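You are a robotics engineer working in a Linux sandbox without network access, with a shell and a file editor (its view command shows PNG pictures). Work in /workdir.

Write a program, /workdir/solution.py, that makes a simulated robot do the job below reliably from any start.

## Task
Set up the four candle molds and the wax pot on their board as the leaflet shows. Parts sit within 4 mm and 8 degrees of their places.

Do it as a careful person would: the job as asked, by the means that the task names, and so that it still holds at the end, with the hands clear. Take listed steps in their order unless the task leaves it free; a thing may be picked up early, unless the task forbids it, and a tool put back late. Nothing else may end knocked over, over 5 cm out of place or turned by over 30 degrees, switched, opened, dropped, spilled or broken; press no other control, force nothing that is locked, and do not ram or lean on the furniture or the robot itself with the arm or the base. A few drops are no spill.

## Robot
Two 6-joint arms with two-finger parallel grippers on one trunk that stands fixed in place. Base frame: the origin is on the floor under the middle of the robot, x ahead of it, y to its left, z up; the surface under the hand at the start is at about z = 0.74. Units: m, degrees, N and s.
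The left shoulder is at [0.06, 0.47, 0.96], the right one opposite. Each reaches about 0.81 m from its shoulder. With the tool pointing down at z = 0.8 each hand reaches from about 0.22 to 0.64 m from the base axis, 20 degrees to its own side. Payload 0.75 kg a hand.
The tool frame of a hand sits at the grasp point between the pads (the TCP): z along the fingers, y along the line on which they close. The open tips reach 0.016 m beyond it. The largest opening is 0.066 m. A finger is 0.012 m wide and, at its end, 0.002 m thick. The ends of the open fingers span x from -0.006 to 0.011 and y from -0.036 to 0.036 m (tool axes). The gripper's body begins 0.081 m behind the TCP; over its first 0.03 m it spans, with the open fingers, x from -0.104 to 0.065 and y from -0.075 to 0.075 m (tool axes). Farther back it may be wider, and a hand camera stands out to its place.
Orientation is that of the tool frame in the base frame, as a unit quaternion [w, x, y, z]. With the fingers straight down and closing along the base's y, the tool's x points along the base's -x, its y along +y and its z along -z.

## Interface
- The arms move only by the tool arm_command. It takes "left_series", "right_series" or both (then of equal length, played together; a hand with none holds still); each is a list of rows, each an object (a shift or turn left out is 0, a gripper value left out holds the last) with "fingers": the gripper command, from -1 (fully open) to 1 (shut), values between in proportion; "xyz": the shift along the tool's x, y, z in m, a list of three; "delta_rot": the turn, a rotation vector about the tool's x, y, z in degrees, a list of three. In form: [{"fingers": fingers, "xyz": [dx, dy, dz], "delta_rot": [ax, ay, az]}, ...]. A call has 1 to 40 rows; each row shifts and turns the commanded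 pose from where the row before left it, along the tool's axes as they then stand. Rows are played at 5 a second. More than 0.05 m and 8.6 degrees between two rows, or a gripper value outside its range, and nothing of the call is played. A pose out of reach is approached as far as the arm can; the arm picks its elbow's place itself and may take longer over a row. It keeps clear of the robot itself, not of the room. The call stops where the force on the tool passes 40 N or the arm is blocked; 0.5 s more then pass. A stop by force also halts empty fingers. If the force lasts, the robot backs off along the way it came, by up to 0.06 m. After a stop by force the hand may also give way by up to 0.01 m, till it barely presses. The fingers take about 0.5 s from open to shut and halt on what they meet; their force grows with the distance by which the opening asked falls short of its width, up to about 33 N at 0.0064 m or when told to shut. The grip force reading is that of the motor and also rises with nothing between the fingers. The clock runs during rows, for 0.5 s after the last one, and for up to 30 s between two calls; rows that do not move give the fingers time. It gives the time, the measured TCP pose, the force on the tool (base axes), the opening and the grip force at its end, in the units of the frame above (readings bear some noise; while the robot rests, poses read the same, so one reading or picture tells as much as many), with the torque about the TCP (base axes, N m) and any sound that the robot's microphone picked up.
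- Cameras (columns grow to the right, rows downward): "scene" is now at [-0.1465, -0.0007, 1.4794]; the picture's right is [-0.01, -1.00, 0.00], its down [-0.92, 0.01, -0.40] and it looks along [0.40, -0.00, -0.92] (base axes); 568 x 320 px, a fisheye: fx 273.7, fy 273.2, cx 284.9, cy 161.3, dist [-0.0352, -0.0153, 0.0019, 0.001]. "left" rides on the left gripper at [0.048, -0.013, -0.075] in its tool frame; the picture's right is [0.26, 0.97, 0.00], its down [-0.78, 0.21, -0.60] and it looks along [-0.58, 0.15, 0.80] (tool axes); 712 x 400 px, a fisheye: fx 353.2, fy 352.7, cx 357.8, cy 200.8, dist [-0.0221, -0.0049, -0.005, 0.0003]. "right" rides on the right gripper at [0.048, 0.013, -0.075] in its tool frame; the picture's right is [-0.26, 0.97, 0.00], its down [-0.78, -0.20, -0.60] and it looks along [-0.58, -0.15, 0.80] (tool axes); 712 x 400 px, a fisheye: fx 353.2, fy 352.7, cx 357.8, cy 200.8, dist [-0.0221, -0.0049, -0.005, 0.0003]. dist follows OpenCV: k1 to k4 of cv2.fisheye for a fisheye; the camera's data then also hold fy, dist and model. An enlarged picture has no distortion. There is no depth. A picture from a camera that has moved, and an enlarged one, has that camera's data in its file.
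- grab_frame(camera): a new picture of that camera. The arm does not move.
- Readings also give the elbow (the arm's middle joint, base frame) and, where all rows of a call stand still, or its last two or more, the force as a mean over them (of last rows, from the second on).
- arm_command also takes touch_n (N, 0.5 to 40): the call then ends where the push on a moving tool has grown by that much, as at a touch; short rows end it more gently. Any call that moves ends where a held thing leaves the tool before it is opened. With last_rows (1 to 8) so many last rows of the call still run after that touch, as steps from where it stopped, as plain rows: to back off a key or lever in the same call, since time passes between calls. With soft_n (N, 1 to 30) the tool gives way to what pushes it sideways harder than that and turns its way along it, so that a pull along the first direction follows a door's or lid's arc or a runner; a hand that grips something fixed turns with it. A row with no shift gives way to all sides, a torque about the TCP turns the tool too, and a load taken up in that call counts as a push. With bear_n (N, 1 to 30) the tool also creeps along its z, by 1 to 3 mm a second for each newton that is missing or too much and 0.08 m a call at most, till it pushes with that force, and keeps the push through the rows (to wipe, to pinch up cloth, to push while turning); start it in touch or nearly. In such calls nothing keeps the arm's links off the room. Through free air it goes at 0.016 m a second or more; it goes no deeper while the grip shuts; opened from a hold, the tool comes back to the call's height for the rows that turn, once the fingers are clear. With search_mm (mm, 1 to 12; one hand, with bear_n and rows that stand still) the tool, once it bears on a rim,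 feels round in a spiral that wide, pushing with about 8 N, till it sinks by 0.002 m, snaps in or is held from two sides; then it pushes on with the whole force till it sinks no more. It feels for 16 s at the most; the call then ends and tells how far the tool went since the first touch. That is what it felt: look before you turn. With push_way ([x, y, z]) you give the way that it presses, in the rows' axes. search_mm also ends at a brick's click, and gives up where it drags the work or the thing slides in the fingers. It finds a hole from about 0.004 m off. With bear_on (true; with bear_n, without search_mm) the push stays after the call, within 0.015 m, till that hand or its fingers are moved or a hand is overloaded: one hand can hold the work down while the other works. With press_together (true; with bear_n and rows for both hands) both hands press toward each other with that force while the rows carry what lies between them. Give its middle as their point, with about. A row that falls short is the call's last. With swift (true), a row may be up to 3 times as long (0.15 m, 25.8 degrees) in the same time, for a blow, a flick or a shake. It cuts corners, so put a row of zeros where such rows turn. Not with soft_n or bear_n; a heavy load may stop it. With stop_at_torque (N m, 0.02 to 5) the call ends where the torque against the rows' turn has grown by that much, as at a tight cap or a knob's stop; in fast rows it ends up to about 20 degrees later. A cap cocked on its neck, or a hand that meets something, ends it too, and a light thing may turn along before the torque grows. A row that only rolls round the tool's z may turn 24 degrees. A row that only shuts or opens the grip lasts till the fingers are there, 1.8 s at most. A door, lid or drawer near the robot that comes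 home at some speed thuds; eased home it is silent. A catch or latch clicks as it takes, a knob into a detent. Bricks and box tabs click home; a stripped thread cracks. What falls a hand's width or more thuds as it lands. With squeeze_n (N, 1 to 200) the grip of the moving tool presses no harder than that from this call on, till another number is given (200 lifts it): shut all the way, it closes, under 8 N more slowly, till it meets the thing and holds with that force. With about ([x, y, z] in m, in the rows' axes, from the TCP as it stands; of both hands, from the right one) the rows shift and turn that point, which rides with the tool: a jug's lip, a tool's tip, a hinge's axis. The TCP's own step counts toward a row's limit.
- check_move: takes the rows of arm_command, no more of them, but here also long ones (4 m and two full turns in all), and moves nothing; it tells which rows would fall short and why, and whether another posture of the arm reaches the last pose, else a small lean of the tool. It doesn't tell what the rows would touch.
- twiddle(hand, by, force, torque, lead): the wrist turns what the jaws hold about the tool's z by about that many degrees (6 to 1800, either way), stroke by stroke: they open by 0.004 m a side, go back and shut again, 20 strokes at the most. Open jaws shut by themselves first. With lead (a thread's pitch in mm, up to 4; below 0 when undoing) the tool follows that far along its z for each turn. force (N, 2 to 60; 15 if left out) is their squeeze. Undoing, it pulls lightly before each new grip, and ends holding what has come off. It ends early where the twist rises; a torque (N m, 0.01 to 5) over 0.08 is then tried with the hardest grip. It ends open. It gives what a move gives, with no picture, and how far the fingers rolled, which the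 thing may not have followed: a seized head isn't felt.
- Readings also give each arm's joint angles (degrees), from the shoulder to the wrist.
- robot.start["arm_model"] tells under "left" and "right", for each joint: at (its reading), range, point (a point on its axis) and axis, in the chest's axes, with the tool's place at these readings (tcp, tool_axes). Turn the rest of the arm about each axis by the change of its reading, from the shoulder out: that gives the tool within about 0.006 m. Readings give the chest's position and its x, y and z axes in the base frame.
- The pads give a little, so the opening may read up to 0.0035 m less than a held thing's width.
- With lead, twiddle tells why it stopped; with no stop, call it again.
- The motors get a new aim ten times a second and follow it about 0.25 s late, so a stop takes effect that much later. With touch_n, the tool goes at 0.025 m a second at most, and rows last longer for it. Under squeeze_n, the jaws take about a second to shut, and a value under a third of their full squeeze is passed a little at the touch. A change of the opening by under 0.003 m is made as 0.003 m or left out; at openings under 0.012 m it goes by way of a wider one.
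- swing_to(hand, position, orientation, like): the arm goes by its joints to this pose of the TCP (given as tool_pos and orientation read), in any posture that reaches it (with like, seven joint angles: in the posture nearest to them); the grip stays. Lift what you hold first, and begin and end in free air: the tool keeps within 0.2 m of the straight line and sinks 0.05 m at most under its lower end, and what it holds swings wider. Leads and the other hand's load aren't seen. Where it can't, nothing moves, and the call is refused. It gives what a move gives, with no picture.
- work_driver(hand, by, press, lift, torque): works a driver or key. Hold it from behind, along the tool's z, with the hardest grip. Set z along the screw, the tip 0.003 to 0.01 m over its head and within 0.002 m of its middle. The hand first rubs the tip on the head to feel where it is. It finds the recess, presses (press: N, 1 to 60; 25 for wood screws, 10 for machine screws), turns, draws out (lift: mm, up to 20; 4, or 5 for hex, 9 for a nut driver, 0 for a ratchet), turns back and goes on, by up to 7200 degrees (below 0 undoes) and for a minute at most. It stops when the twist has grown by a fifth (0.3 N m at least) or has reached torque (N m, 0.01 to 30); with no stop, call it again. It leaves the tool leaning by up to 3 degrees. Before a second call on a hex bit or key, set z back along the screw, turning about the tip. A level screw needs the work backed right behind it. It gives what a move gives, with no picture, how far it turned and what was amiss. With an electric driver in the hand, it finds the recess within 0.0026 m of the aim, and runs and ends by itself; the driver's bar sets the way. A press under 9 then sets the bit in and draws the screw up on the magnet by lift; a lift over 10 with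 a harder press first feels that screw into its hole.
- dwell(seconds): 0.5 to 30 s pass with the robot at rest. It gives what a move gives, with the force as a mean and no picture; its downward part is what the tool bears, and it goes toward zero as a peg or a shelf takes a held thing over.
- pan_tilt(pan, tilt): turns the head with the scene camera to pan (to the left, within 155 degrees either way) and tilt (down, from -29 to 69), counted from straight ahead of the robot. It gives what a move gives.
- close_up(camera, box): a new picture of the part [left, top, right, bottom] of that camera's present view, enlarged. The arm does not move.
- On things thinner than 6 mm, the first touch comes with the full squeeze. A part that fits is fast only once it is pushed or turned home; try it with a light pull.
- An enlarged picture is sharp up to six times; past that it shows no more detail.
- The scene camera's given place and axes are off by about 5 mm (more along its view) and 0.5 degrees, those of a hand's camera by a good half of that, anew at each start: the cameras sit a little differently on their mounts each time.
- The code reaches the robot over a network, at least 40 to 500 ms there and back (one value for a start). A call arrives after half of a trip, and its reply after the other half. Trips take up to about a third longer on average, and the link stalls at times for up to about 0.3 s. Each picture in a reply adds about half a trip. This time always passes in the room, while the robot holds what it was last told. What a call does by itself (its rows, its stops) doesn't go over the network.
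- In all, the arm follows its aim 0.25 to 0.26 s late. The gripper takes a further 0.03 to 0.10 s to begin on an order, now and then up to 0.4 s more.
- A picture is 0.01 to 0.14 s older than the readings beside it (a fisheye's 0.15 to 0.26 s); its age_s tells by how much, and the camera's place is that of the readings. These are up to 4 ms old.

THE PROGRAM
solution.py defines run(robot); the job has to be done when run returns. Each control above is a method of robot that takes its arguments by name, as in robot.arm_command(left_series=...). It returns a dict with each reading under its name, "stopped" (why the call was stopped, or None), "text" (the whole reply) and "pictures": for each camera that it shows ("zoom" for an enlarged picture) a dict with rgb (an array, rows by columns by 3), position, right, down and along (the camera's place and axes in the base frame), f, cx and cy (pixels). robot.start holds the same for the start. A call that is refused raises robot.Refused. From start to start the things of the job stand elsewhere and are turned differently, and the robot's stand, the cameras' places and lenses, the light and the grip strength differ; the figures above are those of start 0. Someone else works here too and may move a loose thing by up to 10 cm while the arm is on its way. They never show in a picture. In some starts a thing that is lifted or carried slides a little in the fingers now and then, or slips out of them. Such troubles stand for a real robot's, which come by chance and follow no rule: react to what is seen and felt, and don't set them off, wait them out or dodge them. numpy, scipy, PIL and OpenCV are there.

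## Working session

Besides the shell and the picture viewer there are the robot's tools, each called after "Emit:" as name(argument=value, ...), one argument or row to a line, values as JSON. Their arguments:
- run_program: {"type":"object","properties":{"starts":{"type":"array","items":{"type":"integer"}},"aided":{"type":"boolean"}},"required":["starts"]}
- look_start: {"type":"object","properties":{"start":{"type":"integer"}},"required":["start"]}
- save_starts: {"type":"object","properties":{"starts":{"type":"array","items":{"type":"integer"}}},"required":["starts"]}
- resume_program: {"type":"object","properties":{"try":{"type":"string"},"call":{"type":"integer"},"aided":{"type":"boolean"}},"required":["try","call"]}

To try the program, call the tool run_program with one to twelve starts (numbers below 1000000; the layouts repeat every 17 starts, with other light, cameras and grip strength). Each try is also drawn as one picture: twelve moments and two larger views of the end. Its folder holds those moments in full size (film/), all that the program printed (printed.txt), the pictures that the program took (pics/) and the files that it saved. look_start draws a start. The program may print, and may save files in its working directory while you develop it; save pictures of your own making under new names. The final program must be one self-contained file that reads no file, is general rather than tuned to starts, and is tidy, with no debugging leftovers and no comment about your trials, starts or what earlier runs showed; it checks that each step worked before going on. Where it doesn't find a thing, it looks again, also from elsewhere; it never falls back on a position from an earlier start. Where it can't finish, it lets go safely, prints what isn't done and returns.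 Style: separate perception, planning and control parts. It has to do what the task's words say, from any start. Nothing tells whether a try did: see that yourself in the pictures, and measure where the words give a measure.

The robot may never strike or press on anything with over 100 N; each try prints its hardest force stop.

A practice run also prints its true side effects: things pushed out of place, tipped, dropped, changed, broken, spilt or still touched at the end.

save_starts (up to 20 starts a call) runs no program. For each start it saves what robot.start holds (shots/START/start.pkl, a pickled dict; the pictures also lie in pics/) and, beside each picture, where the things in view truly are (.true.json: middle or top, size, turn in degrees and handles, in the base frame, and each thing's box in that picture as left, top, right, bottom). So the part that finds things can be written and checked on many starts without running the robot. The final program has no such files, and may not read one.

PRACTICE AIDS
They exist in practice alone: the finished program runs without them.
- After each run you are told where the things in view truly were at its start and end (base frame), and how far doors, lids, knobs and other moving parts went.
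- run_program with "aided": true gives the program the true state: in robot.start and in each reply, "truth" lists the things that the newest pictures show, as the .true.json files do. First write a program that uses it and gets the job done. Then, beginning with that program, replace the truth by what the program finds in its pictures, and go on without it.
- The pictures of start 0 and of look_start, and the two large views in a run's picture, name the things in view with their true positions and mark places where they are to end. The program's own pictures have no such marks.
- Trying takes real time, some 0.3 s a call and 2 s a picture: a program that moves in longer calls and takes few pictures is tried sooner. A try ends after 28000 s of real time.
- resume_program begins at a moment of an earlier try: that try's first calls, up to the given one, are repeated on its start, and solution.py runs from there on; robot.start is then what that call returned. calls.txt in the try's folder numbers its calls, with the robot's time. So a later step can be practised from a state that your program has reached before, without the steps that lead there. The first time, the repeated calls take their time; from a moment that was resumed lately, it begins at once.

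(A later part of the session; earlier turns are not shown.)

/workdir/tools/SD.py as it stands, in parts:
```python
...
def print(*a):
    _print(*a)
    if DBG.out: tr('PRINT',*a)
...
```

View /workdir/view/a.png

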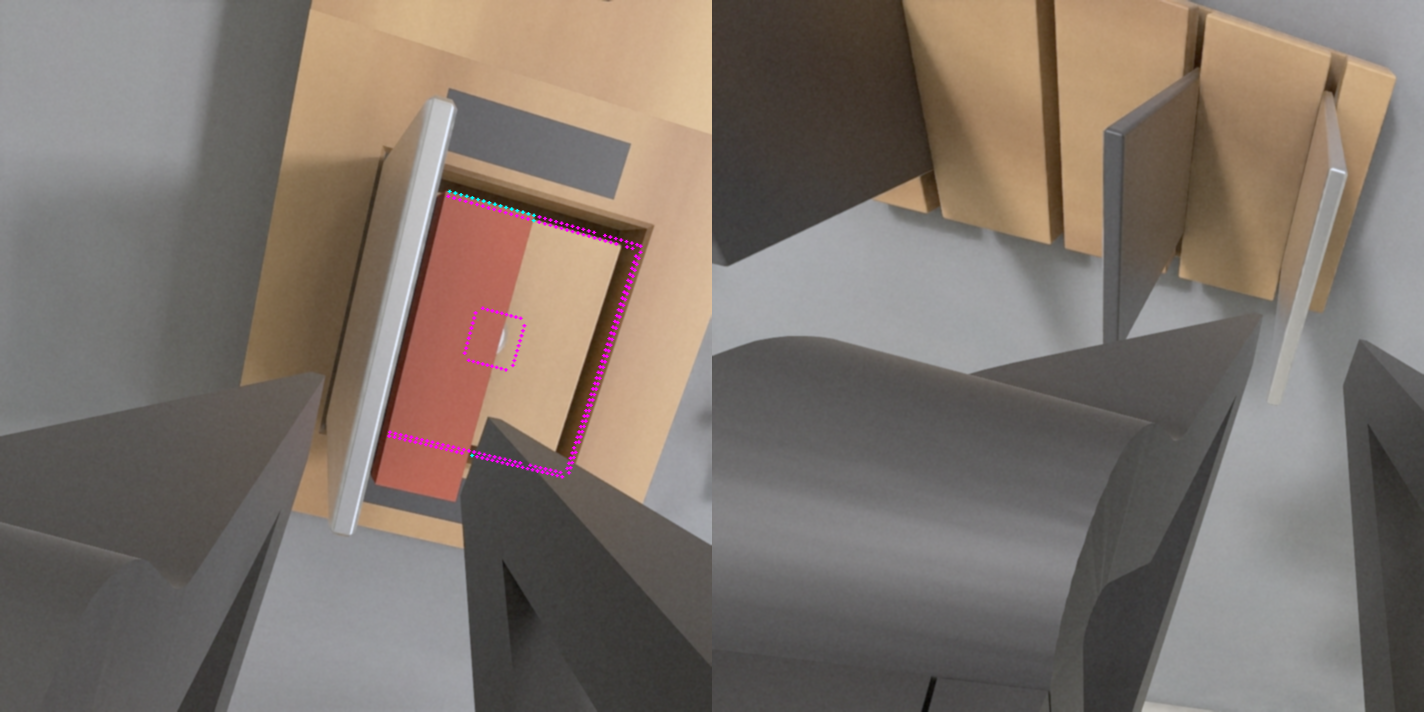

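```bash
cd /workdir; cp solution.py tools/final_2000.py; python3 -m pyflakes solution.py 2>/dev/null; python3 -c "import ast;ast.parse(open('solution.py').read())"
```

```text
(no output)
```

Emit:
run_program(
  starts=[217,218,219,220,221,222,223,224],
)

```text
start 217: the program ran to its end; ended at 1173 s after 529 calls; force stops 0; side effects: none; picture: runs/050_start217/film.png
truly, at the start (base frame, m): mold board middle [0.49, -0.05, 0.757], turned -90.0 degrees; floor seal middle [0.317, 0.042, 0.748], turned -18.0 degrees; side panel middle [0.489, 0.355, 0.794], turned -3.0 degrees; side panel middle [0.486, 0.313, 0.794], turned -3.0 degrees; side panel middle [0.484, 0.271, 0.794], turned -3.0 degrees; side panel middle [0.481, 0.229, 0.794], turned -3.0 degrees; clamp collar middle [0.338, 0.133, 0.752], turned -97.0 degrees; long bridge middle [0.614, 0.284, 0.749], turned -77.0 degrees; long wick pin middle [0.348, 0.306, 0.801], turned -82.0 degrees; votive mold middle [0.345, -0.42, 0.765], turned 154.0 degrees; short wick pin middle [0.639, 0.092, 0.78], turned 60.0 degrees; wick bar middle [0.383, -0.162, 0.749], turned 96.0 degrees; votive mold middle [0.667, -0.429, 0.765], turned -38.0 degrees; short wick pin middle [0.375, -0.239, 0.78], turned -98.0 degrees; wick bar middle [0.413, -0.012, 0.749], turned 80.0 degrees; votive mold middle [0.555, -0.554, 0.765], turned -15.0 degrees
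truly, at the end (base frame, m): mold board middle [0.49, -0.05, 0.757], turned -90.0 degrees; floor seal middle [0.49, 0.1, 0.776], turned 0.0 degrees; side panel middle [0.463, 0.1, 0.798], turned -90.0 degrees; side panel middle [0.49, 0.128, 0.798], turned 0.0 degrees; side panel middle [0.517, 0.1, 0.798], turned -90.0 degrees; side panel middle [0.491, 0.073, 0.798], turned 0.0 degrees; clamp collar middle [0.49, 0.101, 0.85], turned -90.0 degrees; long bridge middle [0.49, 0.1, 0.857], turned -90.0 degrees; long wick pin middle [0.49, 0.1, 0.831], turned 166.0 degrees; votive mold middle [0.49, 0.013, 0.773], turned 108.0 degrees; short wick pin middle [0.49, 0.013, 0.792], turned 106.0 degrees; wick bar middle [0.491, -0.055, 0.803], turned 0.0 degrees; votive mold middle [0.491, -0.055, 0.773], turned 23.0 degrees; short wick pin middle [0.492, -0.124, 0.792], turned -83.0 degrees; wick bar middle [0.49, 0.013, 0.803], turned -180.0 degrees; votive mold middle [0.491, -0.124, 0.773], turned 21.0 degrees
Placed a floor seal.
Placed a wide panel.
Placed a wide panel.
Placed a narrow panel.
Placed a narrow panel.
Placed a collar.
Placed a bridge.
Placed a long wick pin.
Placed a votive mold.
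Placed a votive mold.
Setback: the votive mold isn't where it was.
Placed a votive mold.
Placed a short wick pin.
Placed a short wick pin.
Placed a short wick pin.
Placed a wick bar.
Placed a wick bar.
Placed a wick bar.
Placed a wax pot.
All parts are in place.

start 218: the program ran to its end; ended at 1172 s after 545 calls; force stops 0; side effects: none; picture: runs/050_start218/film.png
truly, at the start (base frame, m): mold board middle [0.482, 0.01, 0.757], turned -88.0 degrees; floor seal middle [0.368, 0.075, 0.748], turned 28.0 degrees; side panel middle [0.586, 0.415, 0.794], turned -12.0 degrees; side panel middle [0.577, 0.374, 0.794], turned -12.0 degrees; side panel middle [0.569, 0.333, 0.794], turned -12.0 degrees; side panel middle [0.56, 0.292, 0.794], turned -12.0 degrees; clamp collar middle [0.344, 0.226, 0.752], turned 83.0 degrees; long bridge middle [0.61, 0.173, 0.749], turned 67.0 degrees; long wick pin middle [0.359, 0.415, 0.801], turned -124.0 degrees; votive mold middle [0.44, -0.297, 0.765], turned -75.0 degrees; short wick pin middle [0.362, -0.208, 0.78], turned -87.0 degrees; wick bar middle [0.516, -0.481, 0.749], turned 36.0 degrees; votive mold middle [0.334, -0.375, 0.765], turned -55.0 degrees; short wick pin middle [0.334, -0.059, 0.78], turned -17.0 degrees; wick bar middle [0.429, -0.42, 0.749], turned 45.0 degrees; votive mold middle [0.553, -0.348, 0.765], turned -127.0 degrees
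truly, at the end (base frame, m): mold board middle [0.482, 0.01, 0.757], turned -88.0 degrees; floor seal middle [0.477, 0.16, 0.776], turned 2.0 degrees; side panel middle [0.45, 0.159, 0.798], turned -88.0 degrees; side panel middle [0.477, 0.187, 0.798], turned 2.0 degrees; side panel middle [0.505, 0.161, 0.798], turned -88.0 degrees; side panel middle [0.479, 0.133, 0.798], turned 2.0 degrees; clamp collar middle [0.477, 0.16, 0.85], turned -178.0 degrees; long bridge middle [0.478, 0.16, 0.857], turned 92.0 degrees; long wick pin middle [0.478, 0.16, 0.831], turned -148.0 degrees; votive mold middle [0.479, 0.073, 0.773], turned -118.0 degrees; short wick pin middle [0.482, -0.065, 0.792], turned -158.0 degrees; wick bar middle [0.482, -0.065, 0.803], turned 2.0 degrees; votive mold middle [0.484, -0.065, 0.773], turned -127.0 degrees; short wick pin middle [0.479, 0.073, 0.792], turned 44.0 degrees; wick bar middle [0.483, 0.007, 0.803], turned -178.0 degrees; votive mold middle [0.482, 0.005, 0.773], turned -141.0 degrees
Placed a floor seal.
Placed a wide panel.
Placed a wide panel.
Placed a narrow panel.
Placed a narrow panel.
Placed a collar.
Placed a bridge.
Placed a long wick pin.
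Placed a votive mold.
Placed a votive mold.
Placed a votive mold.
Placed a short wick pin.
Placed a short wick pin.
Placed a short wick pin.
Placed a wick bar.
Placed a wick bar.
Setback: the wick bar isn't where it was.
Placed a wick bar.
Placed a wax pot.
All parts are in place.

start 219: the program ran to its end; ended at 1661 s after 710 calls; force stops 0; side effects: none; picture: runs/050_start219/film.png
truly, at the start (base frame, m): mold board middle [0.533, 0.114, 0.757], turned -90.0 degrees; floor seal middle [0.431, 0.183, 0.748], turned 146.0 degrees; side panel middle [0.522, 0.514, 0.794], turned 3.0 degrees; side panel middle [0.525, 0.472, 0.794], turned 3.0 degrees; side panel middle [0.527, 0.43, 0.794], turned 3.0 degrees; side panel middle [0.529, 0.388, 0.794], turned 3.0 degrees; clamp collar middle [0.488, 0.616, 0.752], turned -110.0 degrees; long bridge middle [0.746, 0.375, 0.749], turned -156.0 degrees; long wick pin middle [0.395, 0.44, 0.801], turned -79.0 degrees; votive mold middle [0.407, -0.35, 0.765], turned 7.0 degrees; short wick pin middle [0.45, -0.137, 0.78], turned 107.0 degrees; wick bar middle [0.577, -0.211, 0.749], turned -87.0 degrees; votive mold middle [0.552, -0.285, 0.765], turned 177.0 degrees; short wick pin middle [0.431, 0.364, 0.78], turned -96.0 degrees; wick bar middle [0.632, -0.054, 0.749], turned -48.0 degrees; votive mold middle [0.574, -0.137, 0.765], turned -3.0 degrees
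truly, at the end (base frame, m): mold board middle [0.533, 0.114, 0.757], turned -90.0 degrees; floor seal middle [0.533, 0.265, 0.776], turned 90.0 degrees; side panel middle [0.505, 0.264, 0.798], turned -90.0 degrees; side panel middle [0.533, 0.292, 0.798], turned 1.0 degrees; side panel middle [0.56, 0.264, 0.798], turned -90.0 degrees; side panel middle [0.532, 0.237, 0.798], turned 0.0 degrees; clamp collar middle [0.533, 0.264, 0.85], turned -180.0 degrees; long bridge middle [0.533, 0.264, 0.857], turned 90.0 degrees; long wick pin middle [0.533, 0.265, 0.831], turned -61.0 degrees; votive mold middle [0.533, 0.04, 0.773], turned -75.0 degrees; short wick pin middle [0.532, 0.04, 0.792], turned -8.0 degrees; wick bar middle [0.533, 0.04, 0.803], turned -180.0 degrees; votive mold middle [0.534, 0.108, 0.773], turned -137.0 degrees; short wick pin middle [0.532, 0.177, 0.792], turned -141.0 degrees; wick bar middle [0.533, 0.176, 0.803], turned 0.0 degrees; votive mold middle [0.533, 0.177, 0.773], turned 119.0 degrees
Placed a floor seal.
Placed a wide panel.
Placed a wide panel.
Placed a narrow panel.
Placed a narrow panel.
Placed a collar.
Placed a bridge.
Placed a long wick pin.
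Setback: the votive mold isn't where it was.
Setback: stopped in row 6 (right hand): the held thing left the tool; the commanded pose is now the measured one.
Placed a votive mold.
Placed a votive mold.
Placed a votive mold.
Placed a short wick pin.
Placed a short wick pin.
Setback: stopped in row 6 (left hand): the held thing left the tool; the commanded pose is now the measured one.
Placed a short wick pin.
Placed a wick bar.
Placed a wick bar.
Placed a wick bar.
Placed a wax pot.
All parts are in place.

start 220: the program ran to its end; ended at 1101 s after 527 calls; force stops 0; side effects: none; picture: runs/050_start220/film.png
truly, at the start (base frame, m): mold board middle [0.446, -0.045, 0.757], turned -89.0 degrees; floor seal middle [0.327, 0.014, 0.748], turned 139.0 degrees; side panel middle [0.408, 0.356, 0.794], turned 1.0 degrees; side panel middle [0.408, 0.314, 0.794], turned 1.0 degrees; side panel middle [0.409, 0.272, 0.794], turned 1.0 degrees; side panel middle [0.409, 0.23, 0.794], turned 1.0 degrees; clamp collar middle [0.326, 0.131, 0.752], turned -101.0 degrees; long bridge middle [0.619, 0.282, 0.749], turned -84.0 degrees; long wick pin middle [0.31, 0.297, 0.801], turned -107.0 degrees; votive mold middle [0.45, -0.315, 0.765], turned -15.0 degrees; short wick pin middle [0.355, -0.277, 0.78], turned -29.0 degrees; wick bar middle [0.266, -0.123, 0.749], turned 101.0 degrees; votive mold middle [0.589, -0.493, 0.765], turned 113.0 degrees; short wick pin middle [0.338, -0.111, 0.78], turned 120.0 degrees; wick bar middle [0.375, -0.366, 0.749], turned 120.0 degrees; votive mold middle [0.276, -0.377, 0.765], turned -108.0 degrees
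truly, at the end (base frame, m): mold board middle [0.446, -0.044, 0.757], turned -89.0 degrees; floor seal middle [0.443, 0.106, 0.776], turned 91.0 degrees; side panel middle [0.416, 0.105, 0.798], turned -89.0 degrees; side panel middle [0.471, 0.106, 0.798], turned -89.0 degrees; side panel middle [0.445, 0.078, 0.798], turned 1.0 degrees; clamp collar middle [0.444, 0.106, 0.85], turned -89.0 degrees; long bridge middle [0.443, 0.106, 0.857], turned 91.0 degrees; long wick pin middle [0.443, 0.106, 0.831], turned 16.0 degrees; votive mold middle [0.445, 0.018, 0.773], turned 120.0 degrees; short wick pin middle [0.447, -0.119, 0.792], turned -43.0 degrees; wick bar middle [0.445, 0.017, 0.803], turned 1.0 degrees; votive mold middle [0.448, -0.118, 0.773], turned 114.0 degrees; short wick pin middle [0.445, 0.017, 0.792], turned -149.0 degrees; wick bar middle [0.446, -0.05, 0.803], turned 1.0 degrees; votive mold middle [0.446, -0.05, 0.773], turned 178.0 degrees; short wick pin middle [0.446, -0.049, 0.792], turned -57.0 degrees
Placed a floor seal.
Placed a wide panel.
Placed a wide panel.
Placed a narrow panel.
Placed a narrow panel.
Placed a collar.
Placed a bridge.
Placed a long wick pin.
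Placed a votive mold.
Placed a votive mold.
Placed a votive mold.
Placed a short wick pin.
Placed a short wick pin.
Placed a short wick pin.
Placed a wick bar.
Placed a wick bar.
Placed a wick bar.
Placed a wax pot.
All parts are in place.

start 221: the program ran to its end; ended at 1137 s after 525 calls; force stops 0; side effects: none; picture: runs/050_start221/film.png
truly, at the start (base frame, m): mold board middle [0.508, 0.045, 0.757], turned -84.0 degrees; floor seal middle [0.369, 0.117, 0.748], turned -171.0 degrees; side panel middle [0.502, 0.432, 0.794], turned 2.0 degrees; side panel middle [0.503, 0.39, 0.794], turned 2.0 degrees; side panel middle [0.504, 0.348, 0.794], turned 2.0 degrees; side panel middle [0.506, 0.306, 0.794], turned 2.0 degrees; clamp collar middle [0.291, 0.22, 0.752], turned -100.0 degrees; long bridge middle [0.449, 0.535, 0.749], turned -179.0 degrees; long wick pin middle [0.291, 0.44, 0.801], turned -110.0 degrees; votive mold middle [0.384, -0.289, 0.765], turned 55.0 degrees; short wick pin middle [0.364, -0.109, 0.78], turned -2.0 degrees; wick bar middle [0.318, -0.229, 0.749], turned -96.0 degrees; votive mold middle [0.528, -0.323, 0.765], turned -150.0 degrees; short wick pin middle [0.289, -0.152, 0.78], turned -134.0 degrees; wick bar middle [0.425, -0.409, 0.749], turned -49.0 degrees; votive mold middle [0.489, -0.219, 0.765], turned 165.0 degrees
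truly, at the end (base frame, m): mold board middle [0.508, 0.045, 0.757], turned -84.0 degrees; floor seal middle [0.493, 0.194, 0.776], turned -84.0 degrees; side panel middle [0.466, 0.191, 0.798], turned -84.0 degrees; side panel middle [0.491, 0.221, 0.798], turned 6.0 degrees; side panel middle [0.521, 0.197, 0.798], turned -84.0 degrees; side panel middle [0.497, 0.167, 0.798], turned 6.0 degrees; clamp collar middle [0.494, 0.194, 0.85], turned -84.0 degrees; long bridge middle [0.494, 0.194, 0.857], turned 96.0 degrees; long wick pin middle [0.495, 0.194, 0.831], turned -54.0 degrees; votive mold middle [0.508, 0.039, 0.773], turned 179.0 degrees; short wick pin middle [0.508, 0.039, 0.792], turned 2.0 degrees; wick bar middle [0.508, 0.039, 0.803], turned 6.0 degrees; votive mold middle [0.516, -0.029, 0.773], turned -38.0 degrees; short wick pin middle [0.517, -0.029, 0.792], turned -53.0 degrees; wick bar middle [0.516, -0.03, 0.803], turned -174.0 degrees; votive mold middle [0.501, 0.105, 0.773], turned -69.0 degrees
Setback: the floor seal isn't where it was.
Placed a floor seal.
Placed a wide panel.
Placed a wide panel.
Placed a narrow panel.
Placed a narrow panel.
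Placed a collar.
Placed a bridge.
Placed a long wick pin.
Placed a votive mold.
Placed a votive mold.
Placed a votive mold.
Placed a short wick pin.
Placed a short wick pin.
Placed a short wick pin.
Placed a wick bar.
Placed a wick bar.
Placed a wick bar.
Placed a wax pot.
All parts are in place.

start 222: the program ran to its end; ended at 1249 s after 521 calls; force stops 0; side effects: none; picture: runs/050_start222/film.png
truly, at the start (base frame, m): mold board middle [0.503, -0.039, 0.757], turned -92.0 degrees; floor seal middle [0.393, -0.047, 0.748], turned -55.0 degrees; side panel middle [0.497, 0.382, 0.794], turned -16.0 degrees; side panel middle [0.485, 0.342, 0.794], turned -16.0 degrees; side panel middle [0.473, 0.302, 0.794], turned -16.0 degrees; side panel middle [0.461, 0.261, 0.794], turned -16.0 degrees; clamp collar middle [0.354, 0.15, 0.752], turned 56.0 degrees; long bridge middle [0.604, 0.271, 0.749], turned -76.0 degrees; long wick pin middle [0.349, 0.328, 0.801], turned -116.0 degrees; votive mold middle [0.607, -0.305, 0.765], turned 132.0 degrees; short wick pin middle [0.312, 0.017, 0.78], turned 155.0 degrees; wick bar middle [0.386, -0.234, 0.749], turned -147.0 degrees; votive mold middle [0.488, -0.562, 0.765], turned -113.0 degrees; short wick pin middle [0.405, -0.131, 0.78], turned -47.0 degrees; wick bar middle [0.349, -0.451, 0.749], turned 83.0 degrees; votive mold middle [0.512, -0.306, 0.765], turned -113.0 degrees
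truly, at the end (base frame, m): mold board middle [0.503, -0.039, 0.757], turned -92.0 degrees; floor seal middle [0.508, 0.112, 0.776], turned -2.0 degrees; side panel middle [0.481, 0.112, 0.798], turned -91.0 degrees; side panel middle [0.535, 0.111, 0.798], turned 88.0 degrees; side panel middle [0.508, 0.084, 0.798], turned -2.0 degrees; clamp collar middle [0.508, 0.112, 0.85], turned -92.0 degrees; long bridge middle [0.508, 0.112, 0.857], turned -91.0 degrees; long wick pin middle [0.509, 0.112, 0.831], turned 148.0 degrees; votive mold middle [0.505, 0.023, 0.773], turned 85.0 degrees; short wick pin middle [0.503, -0.045, 0.792], turned 139.0 degrees; wick bar middle [0.505, 0.023, 0.803], turned -2.0 degrees; votive mold middle [0.502, -0.112, 0.773], turned -9.0 degrees; short wick pin middle [0.502, -0.112, 0.792], turned 148.0 degrees; wick bar middle [0.501, -0.112, 0.803], turned 178.0 degrees; votive mold middle [0.503, -0.045, 0.773], turned 171.0 degrees; short wick pin middle [0.504, 0.023, 0.792], turned 38.0 degrees
Placed a floor seal.
Placed a wide panel.
Placed a wide panel.
Placed a narrow panel.
Placed a narrow panel.
Placed a collar.
Placed a bridge.
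Placed a long wick pin.
Placed a votive mold.
Placed a votive mold.
Placed a votive mold.
Placed a short wick pin.
Placed a short wick pin.
Placed a short wick pin.
Placed a wick bar.
Placed a wick bar.
Placed a wick bar.
Placed a wax pot.
All parts are in place.

start 223: the program ran to its end; ended at 1197 s after 515 calls; force stops 0; side effects: none; picture: runs/050_start223/film.png
truly, at the start (base frame, m): mold board middle [0.44, 0.1, 0.757], turned -90.0 degrees; floor seal middle [0.345, 0.08, 0.748], turned 91.0 degrees; side panel middle [0.498, 0.536, 0.794], turned 7.0 degrees; side panel middle [0.503, 0.494, 0.794], turned 7.0 degrees; side panel middle [0.508, 0.452, 0.794], turned 7.0 degrees; side panel middle [0.513, 0.411, 0.794], turned 7.0 degrees; clamp collar middle [0.337, 0.298, 0.752], turned -88.0 degrees; long bridge middle [0.547, 0.286, 0.749], turned -55.0 degrees; long wick pin middle [0.343, 0.406, 0.801], turned -71.0 degrees; votive mold middle [0.447, -0.142, 0.765], turned -102.0 degrees; short wick pin middle [0.268, -0.014, 0.78], turned 155.0 degrees; wick bar middle [0.359, -0.287, 0.749], turned 53.0 degrees; votive mold middle [0.329, -0.395, 0.765], turned -23.0 degrees; short wick pin middle [0.326, 0.211, 0.78], turned -177.0 degrees; wick bar middle [0.298, -0.143, 0.749], turned 66.0 degrees; votive mold middle [0.343, -0.03, 0.765], turned -77.0 degrees
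truly, at the end (base frame, m): mold board middle [0.44, 0.1, 0.757], turned -90.0 degrees; floor seal middle [0.44, 0.251, 0.776], turned 90.0 degrees; side panel middle [0.413, 0.25, 0.798], turned -90.0 degrees; side panel middle [0.44, 0.277, 0.798], turned 0.0 degrees; side panel middle [0.467, 0.25, 0.798], turned -90.0 degrees; side panel middle [0.441, 0.223, 0.798], turned 0.0 degrees; clamp collar middle [0.439, 0.251, 0.85], turned -180.0 degrees; long bridge middle [0.44, 0.251, 0.857], turned 90.0 degrees; long wick pin middle [0.441, 0.25, 0.831], turned -120.0 degrees; votive mold middle [0.441, 0.095, 0.773], turned 17.0 degrees; short wick pin middle [0.441, 0.095, 0.792], turned -175.0 degrees; wick bar middle [0.439, 0.027, 0.803], turned -180.0 degrees; votive mold middle [0.439, 0.025, 0.773], turned -113.0 degrees; short wick pin middle [0.44, 0.161, 0.792], turned -148.0 degrees; wick bar middle [0.441, 0.16, 0.803], turned 0.0 degrees; votive mold middle [0.44, 0.161, 0.773], turned 44.0 degrees
Placed a floor seal.
Placed a wide panel.
Placed a wide panel.
Placed a narrow panel.
Placed a narrow panel.
Placed a collar.
Placed a bridge.
Placed a long wick pin.
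Setback: the votive mold isn't where it was.
Placed a votive mold.
Placed a votive mold.
Placed a votive mold.
Placed a short wick pin.
Placed a short wick pin.
Placed a short wick pin.
Placed a wick bar.
Placed a wick bar.
Placed a wick bar.
Placed a wax pot.
All parts are in place.

start 224: the program ran to its end; ended at 1342 s after 571 calls; force stops 0; side effects: none; picture: runs/050_start224/film.png
truly, at the start (base frame, m): mold board middle [0.487, 0.039, 0.757], turned -88.0 degrees; floor seal middle [0.38, 0.127, 0.748], turned -91.0 degrees; side panel middle [0.581, 0.428, 0.794], turned -33.0 degrees; side panel middle [0.558, 0.393, 0.794], turned -33.0 degrees; side panel middle [0.536, 0.357, 0.794], turned -33.0 degrees; side panel middle [0.513, 0.322, 0.794], turned -33.0 degrees; clamp collar middle [0.353, 0.215, 0.752], turned -62.0 degrees; long bridge middle [0.29, 0.32, 0.749], turned 63.0 degrees; long wick pin middle [0.355, 0.476, 0.801], turned -78.0 degrees; votive mold middle [0.301, -0.186, 0.765], turned -66.0 degrees; short wick pin middle [0.364, 0.031, 0.78], turned 55.0 degrees; wick bar middle [0.325, -0.12, 0.749], turned 4.0 degrees; votive mold middle [0.397, -0.284, 0.765], turned 116.0 degrees; short wick pin middle [0.283, -0.073, 0.78], turned -109.0 degrees; wick bar middle [0.306, -0.441, 0.749], turned -12.0 degrees; votive mold middle [0.321, -0.342, 0.765], turned 92.0 degrees
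truly, at the end (base frame, m): mold board middle [0.487, 0.039, 0.757], turned -88.0 degrees; floor seal middle [0.482, 0.188, 0.776], turned -88.0 degrees; side panel middle [0.455, 0.188, 0.798], turned -88.0 degrees; side panel middle [0.482, 0.216, 0.798], turned 2.0 degrees; side panel middle [0.51, 0.19, 0.798], turned -88.0 degrees; side panel middle [0.484, 0.161, 0.798], turned 2.0 degrees; clamp collar middle [0.482, 0.189, 0.85], turned -88.0 degrees; long bridge middle [0.481, 0.189, 0.857], turned 92.0 degrees; long wick pin middle [0.481, 0.189, 0.831], turned -103.0 degrees; votive mold middle [0.486, 0.101, 0.773], turned -138.0 degrees; short wick pin middle [0.485, 0.101, 0.792], turned 71.0 degrees; wick bar middle [0.485, 0.101, 0.803], turned -179.0 degrees; votive mold middle [0.488, 0.033, 0.773], turned 39.0 degrees; short wick pin middle [0.488, 0.034, 0.792], turned -94.0 degrees; wick bar middle [0.489, -0.037, 0.803], turned -178.0 degrees; votive mold middle [0.49, -0.036, 0.773], turned 2.0 degrees
Placed a floor seal.
Placed a wide panel.
Placed a wide panel.
Placed a narrow panel.
Placed a narrow panel.
Placed a collar.
Placed a bridge.
Placed a long wick pin.
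Placed a votive mold.
Placed a votive mold.
Placed a votive mold.
Placed a short wick pin.
Placed a short wick pin.
Placed a short wick pin.
Placed a wick bar.
Placed a wick bar.
Placed a wick bar.
Placed a wax pot.
All parts are in place.
```

```bash
cd /workdir; cat tools/endv.py; ls runs/050_start217/film; python3 tools/endv.py 050
```

```text
import sys,glob,cv2,numpy as np
rows=[]
for d in sorted(sum((glob.glob('/workdir/runs/%s*'%p) for p in sys.argv[1].split(',')),[])):
    z=cv2.resize(cv2.imread(sorted(glob.glob(d+'/pics/*_zoom.png'))[-1]),(300,300),interpolation=cv2.INTER_AREA)
    f=cv2.imread(d+'/film.png')[620:980,0:640]
    s=cv2.imread(sorted(glob.glob(d+'/film/*'))[-1]) if 0 else None
    cv2.putText(z,d.split('start')[-1],(5,22),0,0.8,(0,255,255),2);rows.append(z)
while len(rows)%4: rows.append(rows[0]*0)
cv2.imwrite('/workdir/view/a.png',np.vstack([np.hstack(rows[i:i+4]) for i in range(0,len(rows),4)]))
00_0s.png
01_56s.png
02_93s.png
03_154s.png
04_224s.png
05_281s.png
06_394s.png
07_493s.png
08_683s.png
09_942s.png
10_1046s.png
11_1173s.png
```

View /workdir/view/a.png

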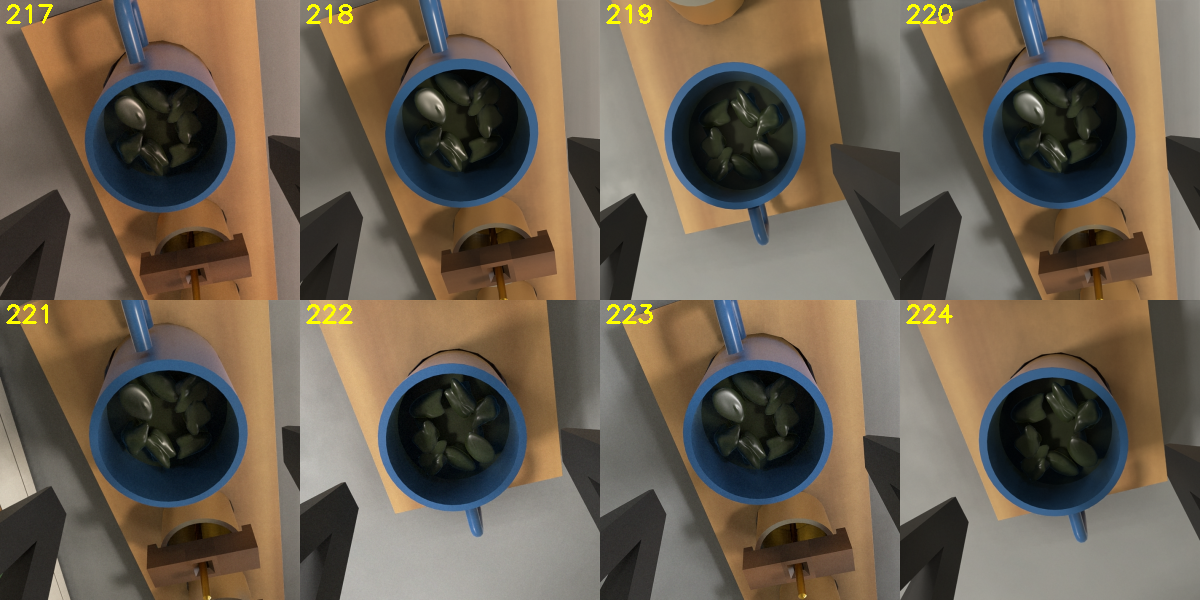

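```bash
cd /workdir; python3 - <<'E'
import cv2,glob,numpy as np
print(cv2.imread('runs/050_start217/film.png').shape, cv2.imread('runs/050_start217/film/11_1173s.png').shape)
E
```

```text
(1000, 1280, 3) (400, 640, 3)
```

View /workdir/runs/050_start219/film.png

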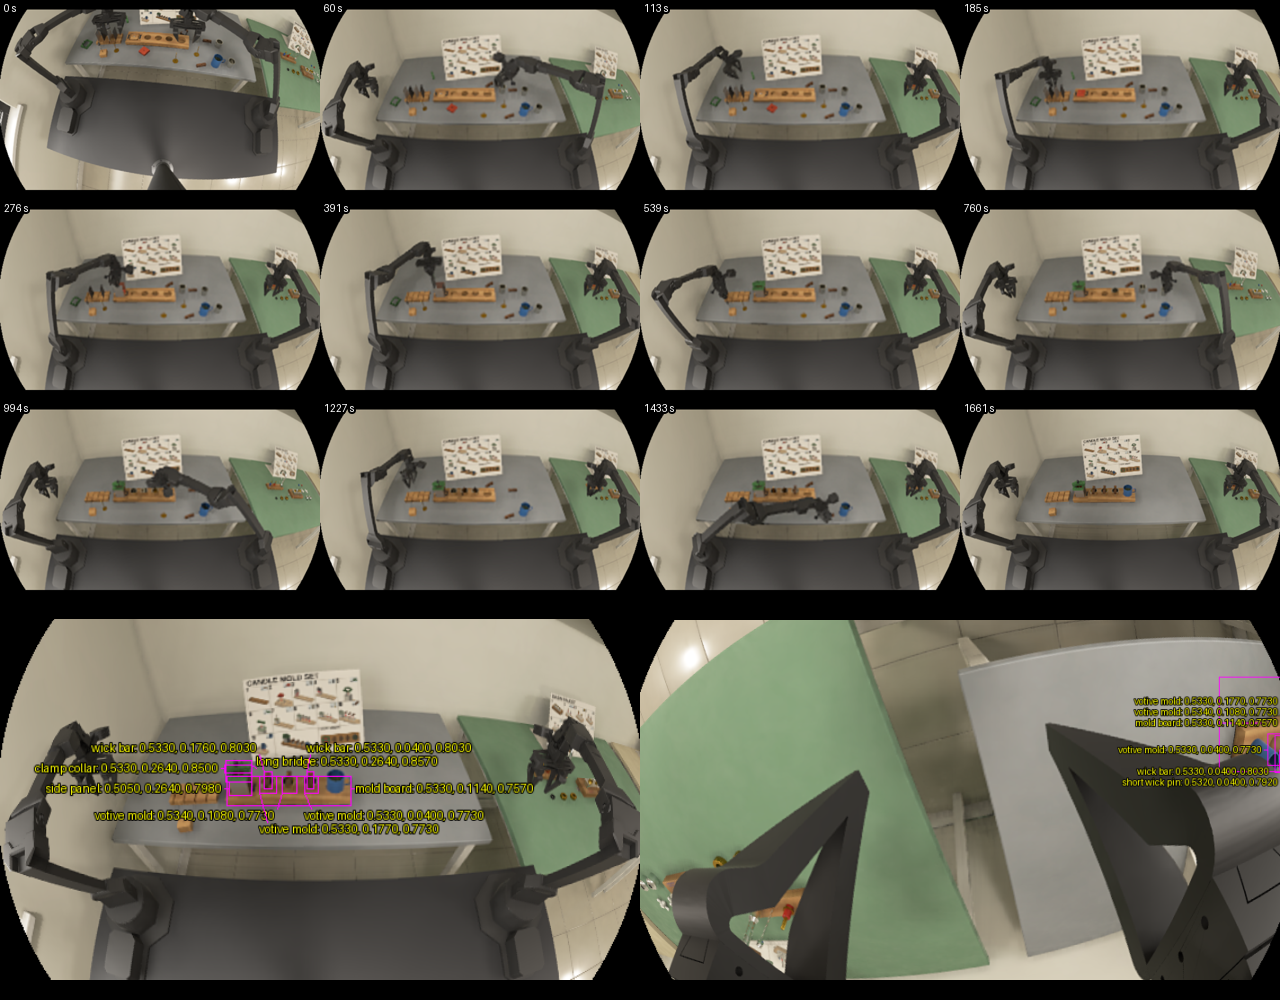

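```bash
cd /workdir; cat > tools/endb.py <<'E'
# the three pictures taken after releasing the bars: the last zoom that follows a finger-only row + back-off, counted from the end
import sys,glob,cv2,numpy as np
rows=[]
for d in sorted(sum((glob.glob('/workdir/runs/%s*'%p) for p in sys.argv[1].split(',')),[])):
    fs=sorted(glob.glob(d+'/pics/*_zoom.png'),key=lambda f:int(f.split('/')[-1].split('_')[0]))
    def blue(f):
        h=cv2.cvtColor(cv2.imread(f),cv2.COLOR_BGR2HSV);return ((h[...,0]>95)&(h[...,0]<118)&(h[...,1]>90)&(h[...,2]>40)).mean()
    i=len(fs)-1
    while blue(fs[i])>0.03: i-=1
    z=cv2.resize(cv2.imread(fs[i]),(380,380),interpolation=cv2.INTER_AREA)
    z=(255*(z/255)**0.75).astype(np.uint8)
    cv2.putText(z,d.split('start')[-1]+' '+fs[i].split('/')[-1][:3],(5,22),0,0.7,(0,255,255),2);rows.append(z)
while len(rows)%4: rows.append(rows[0]*0)
cv2.imwrite('/workdir/view/a.png',np.vstack([np.hstack(rows[i:i+4]) for i in range(0,len(rows),4)]))
E
python3 tools/endb.py 050
```

```text
(no output)
```

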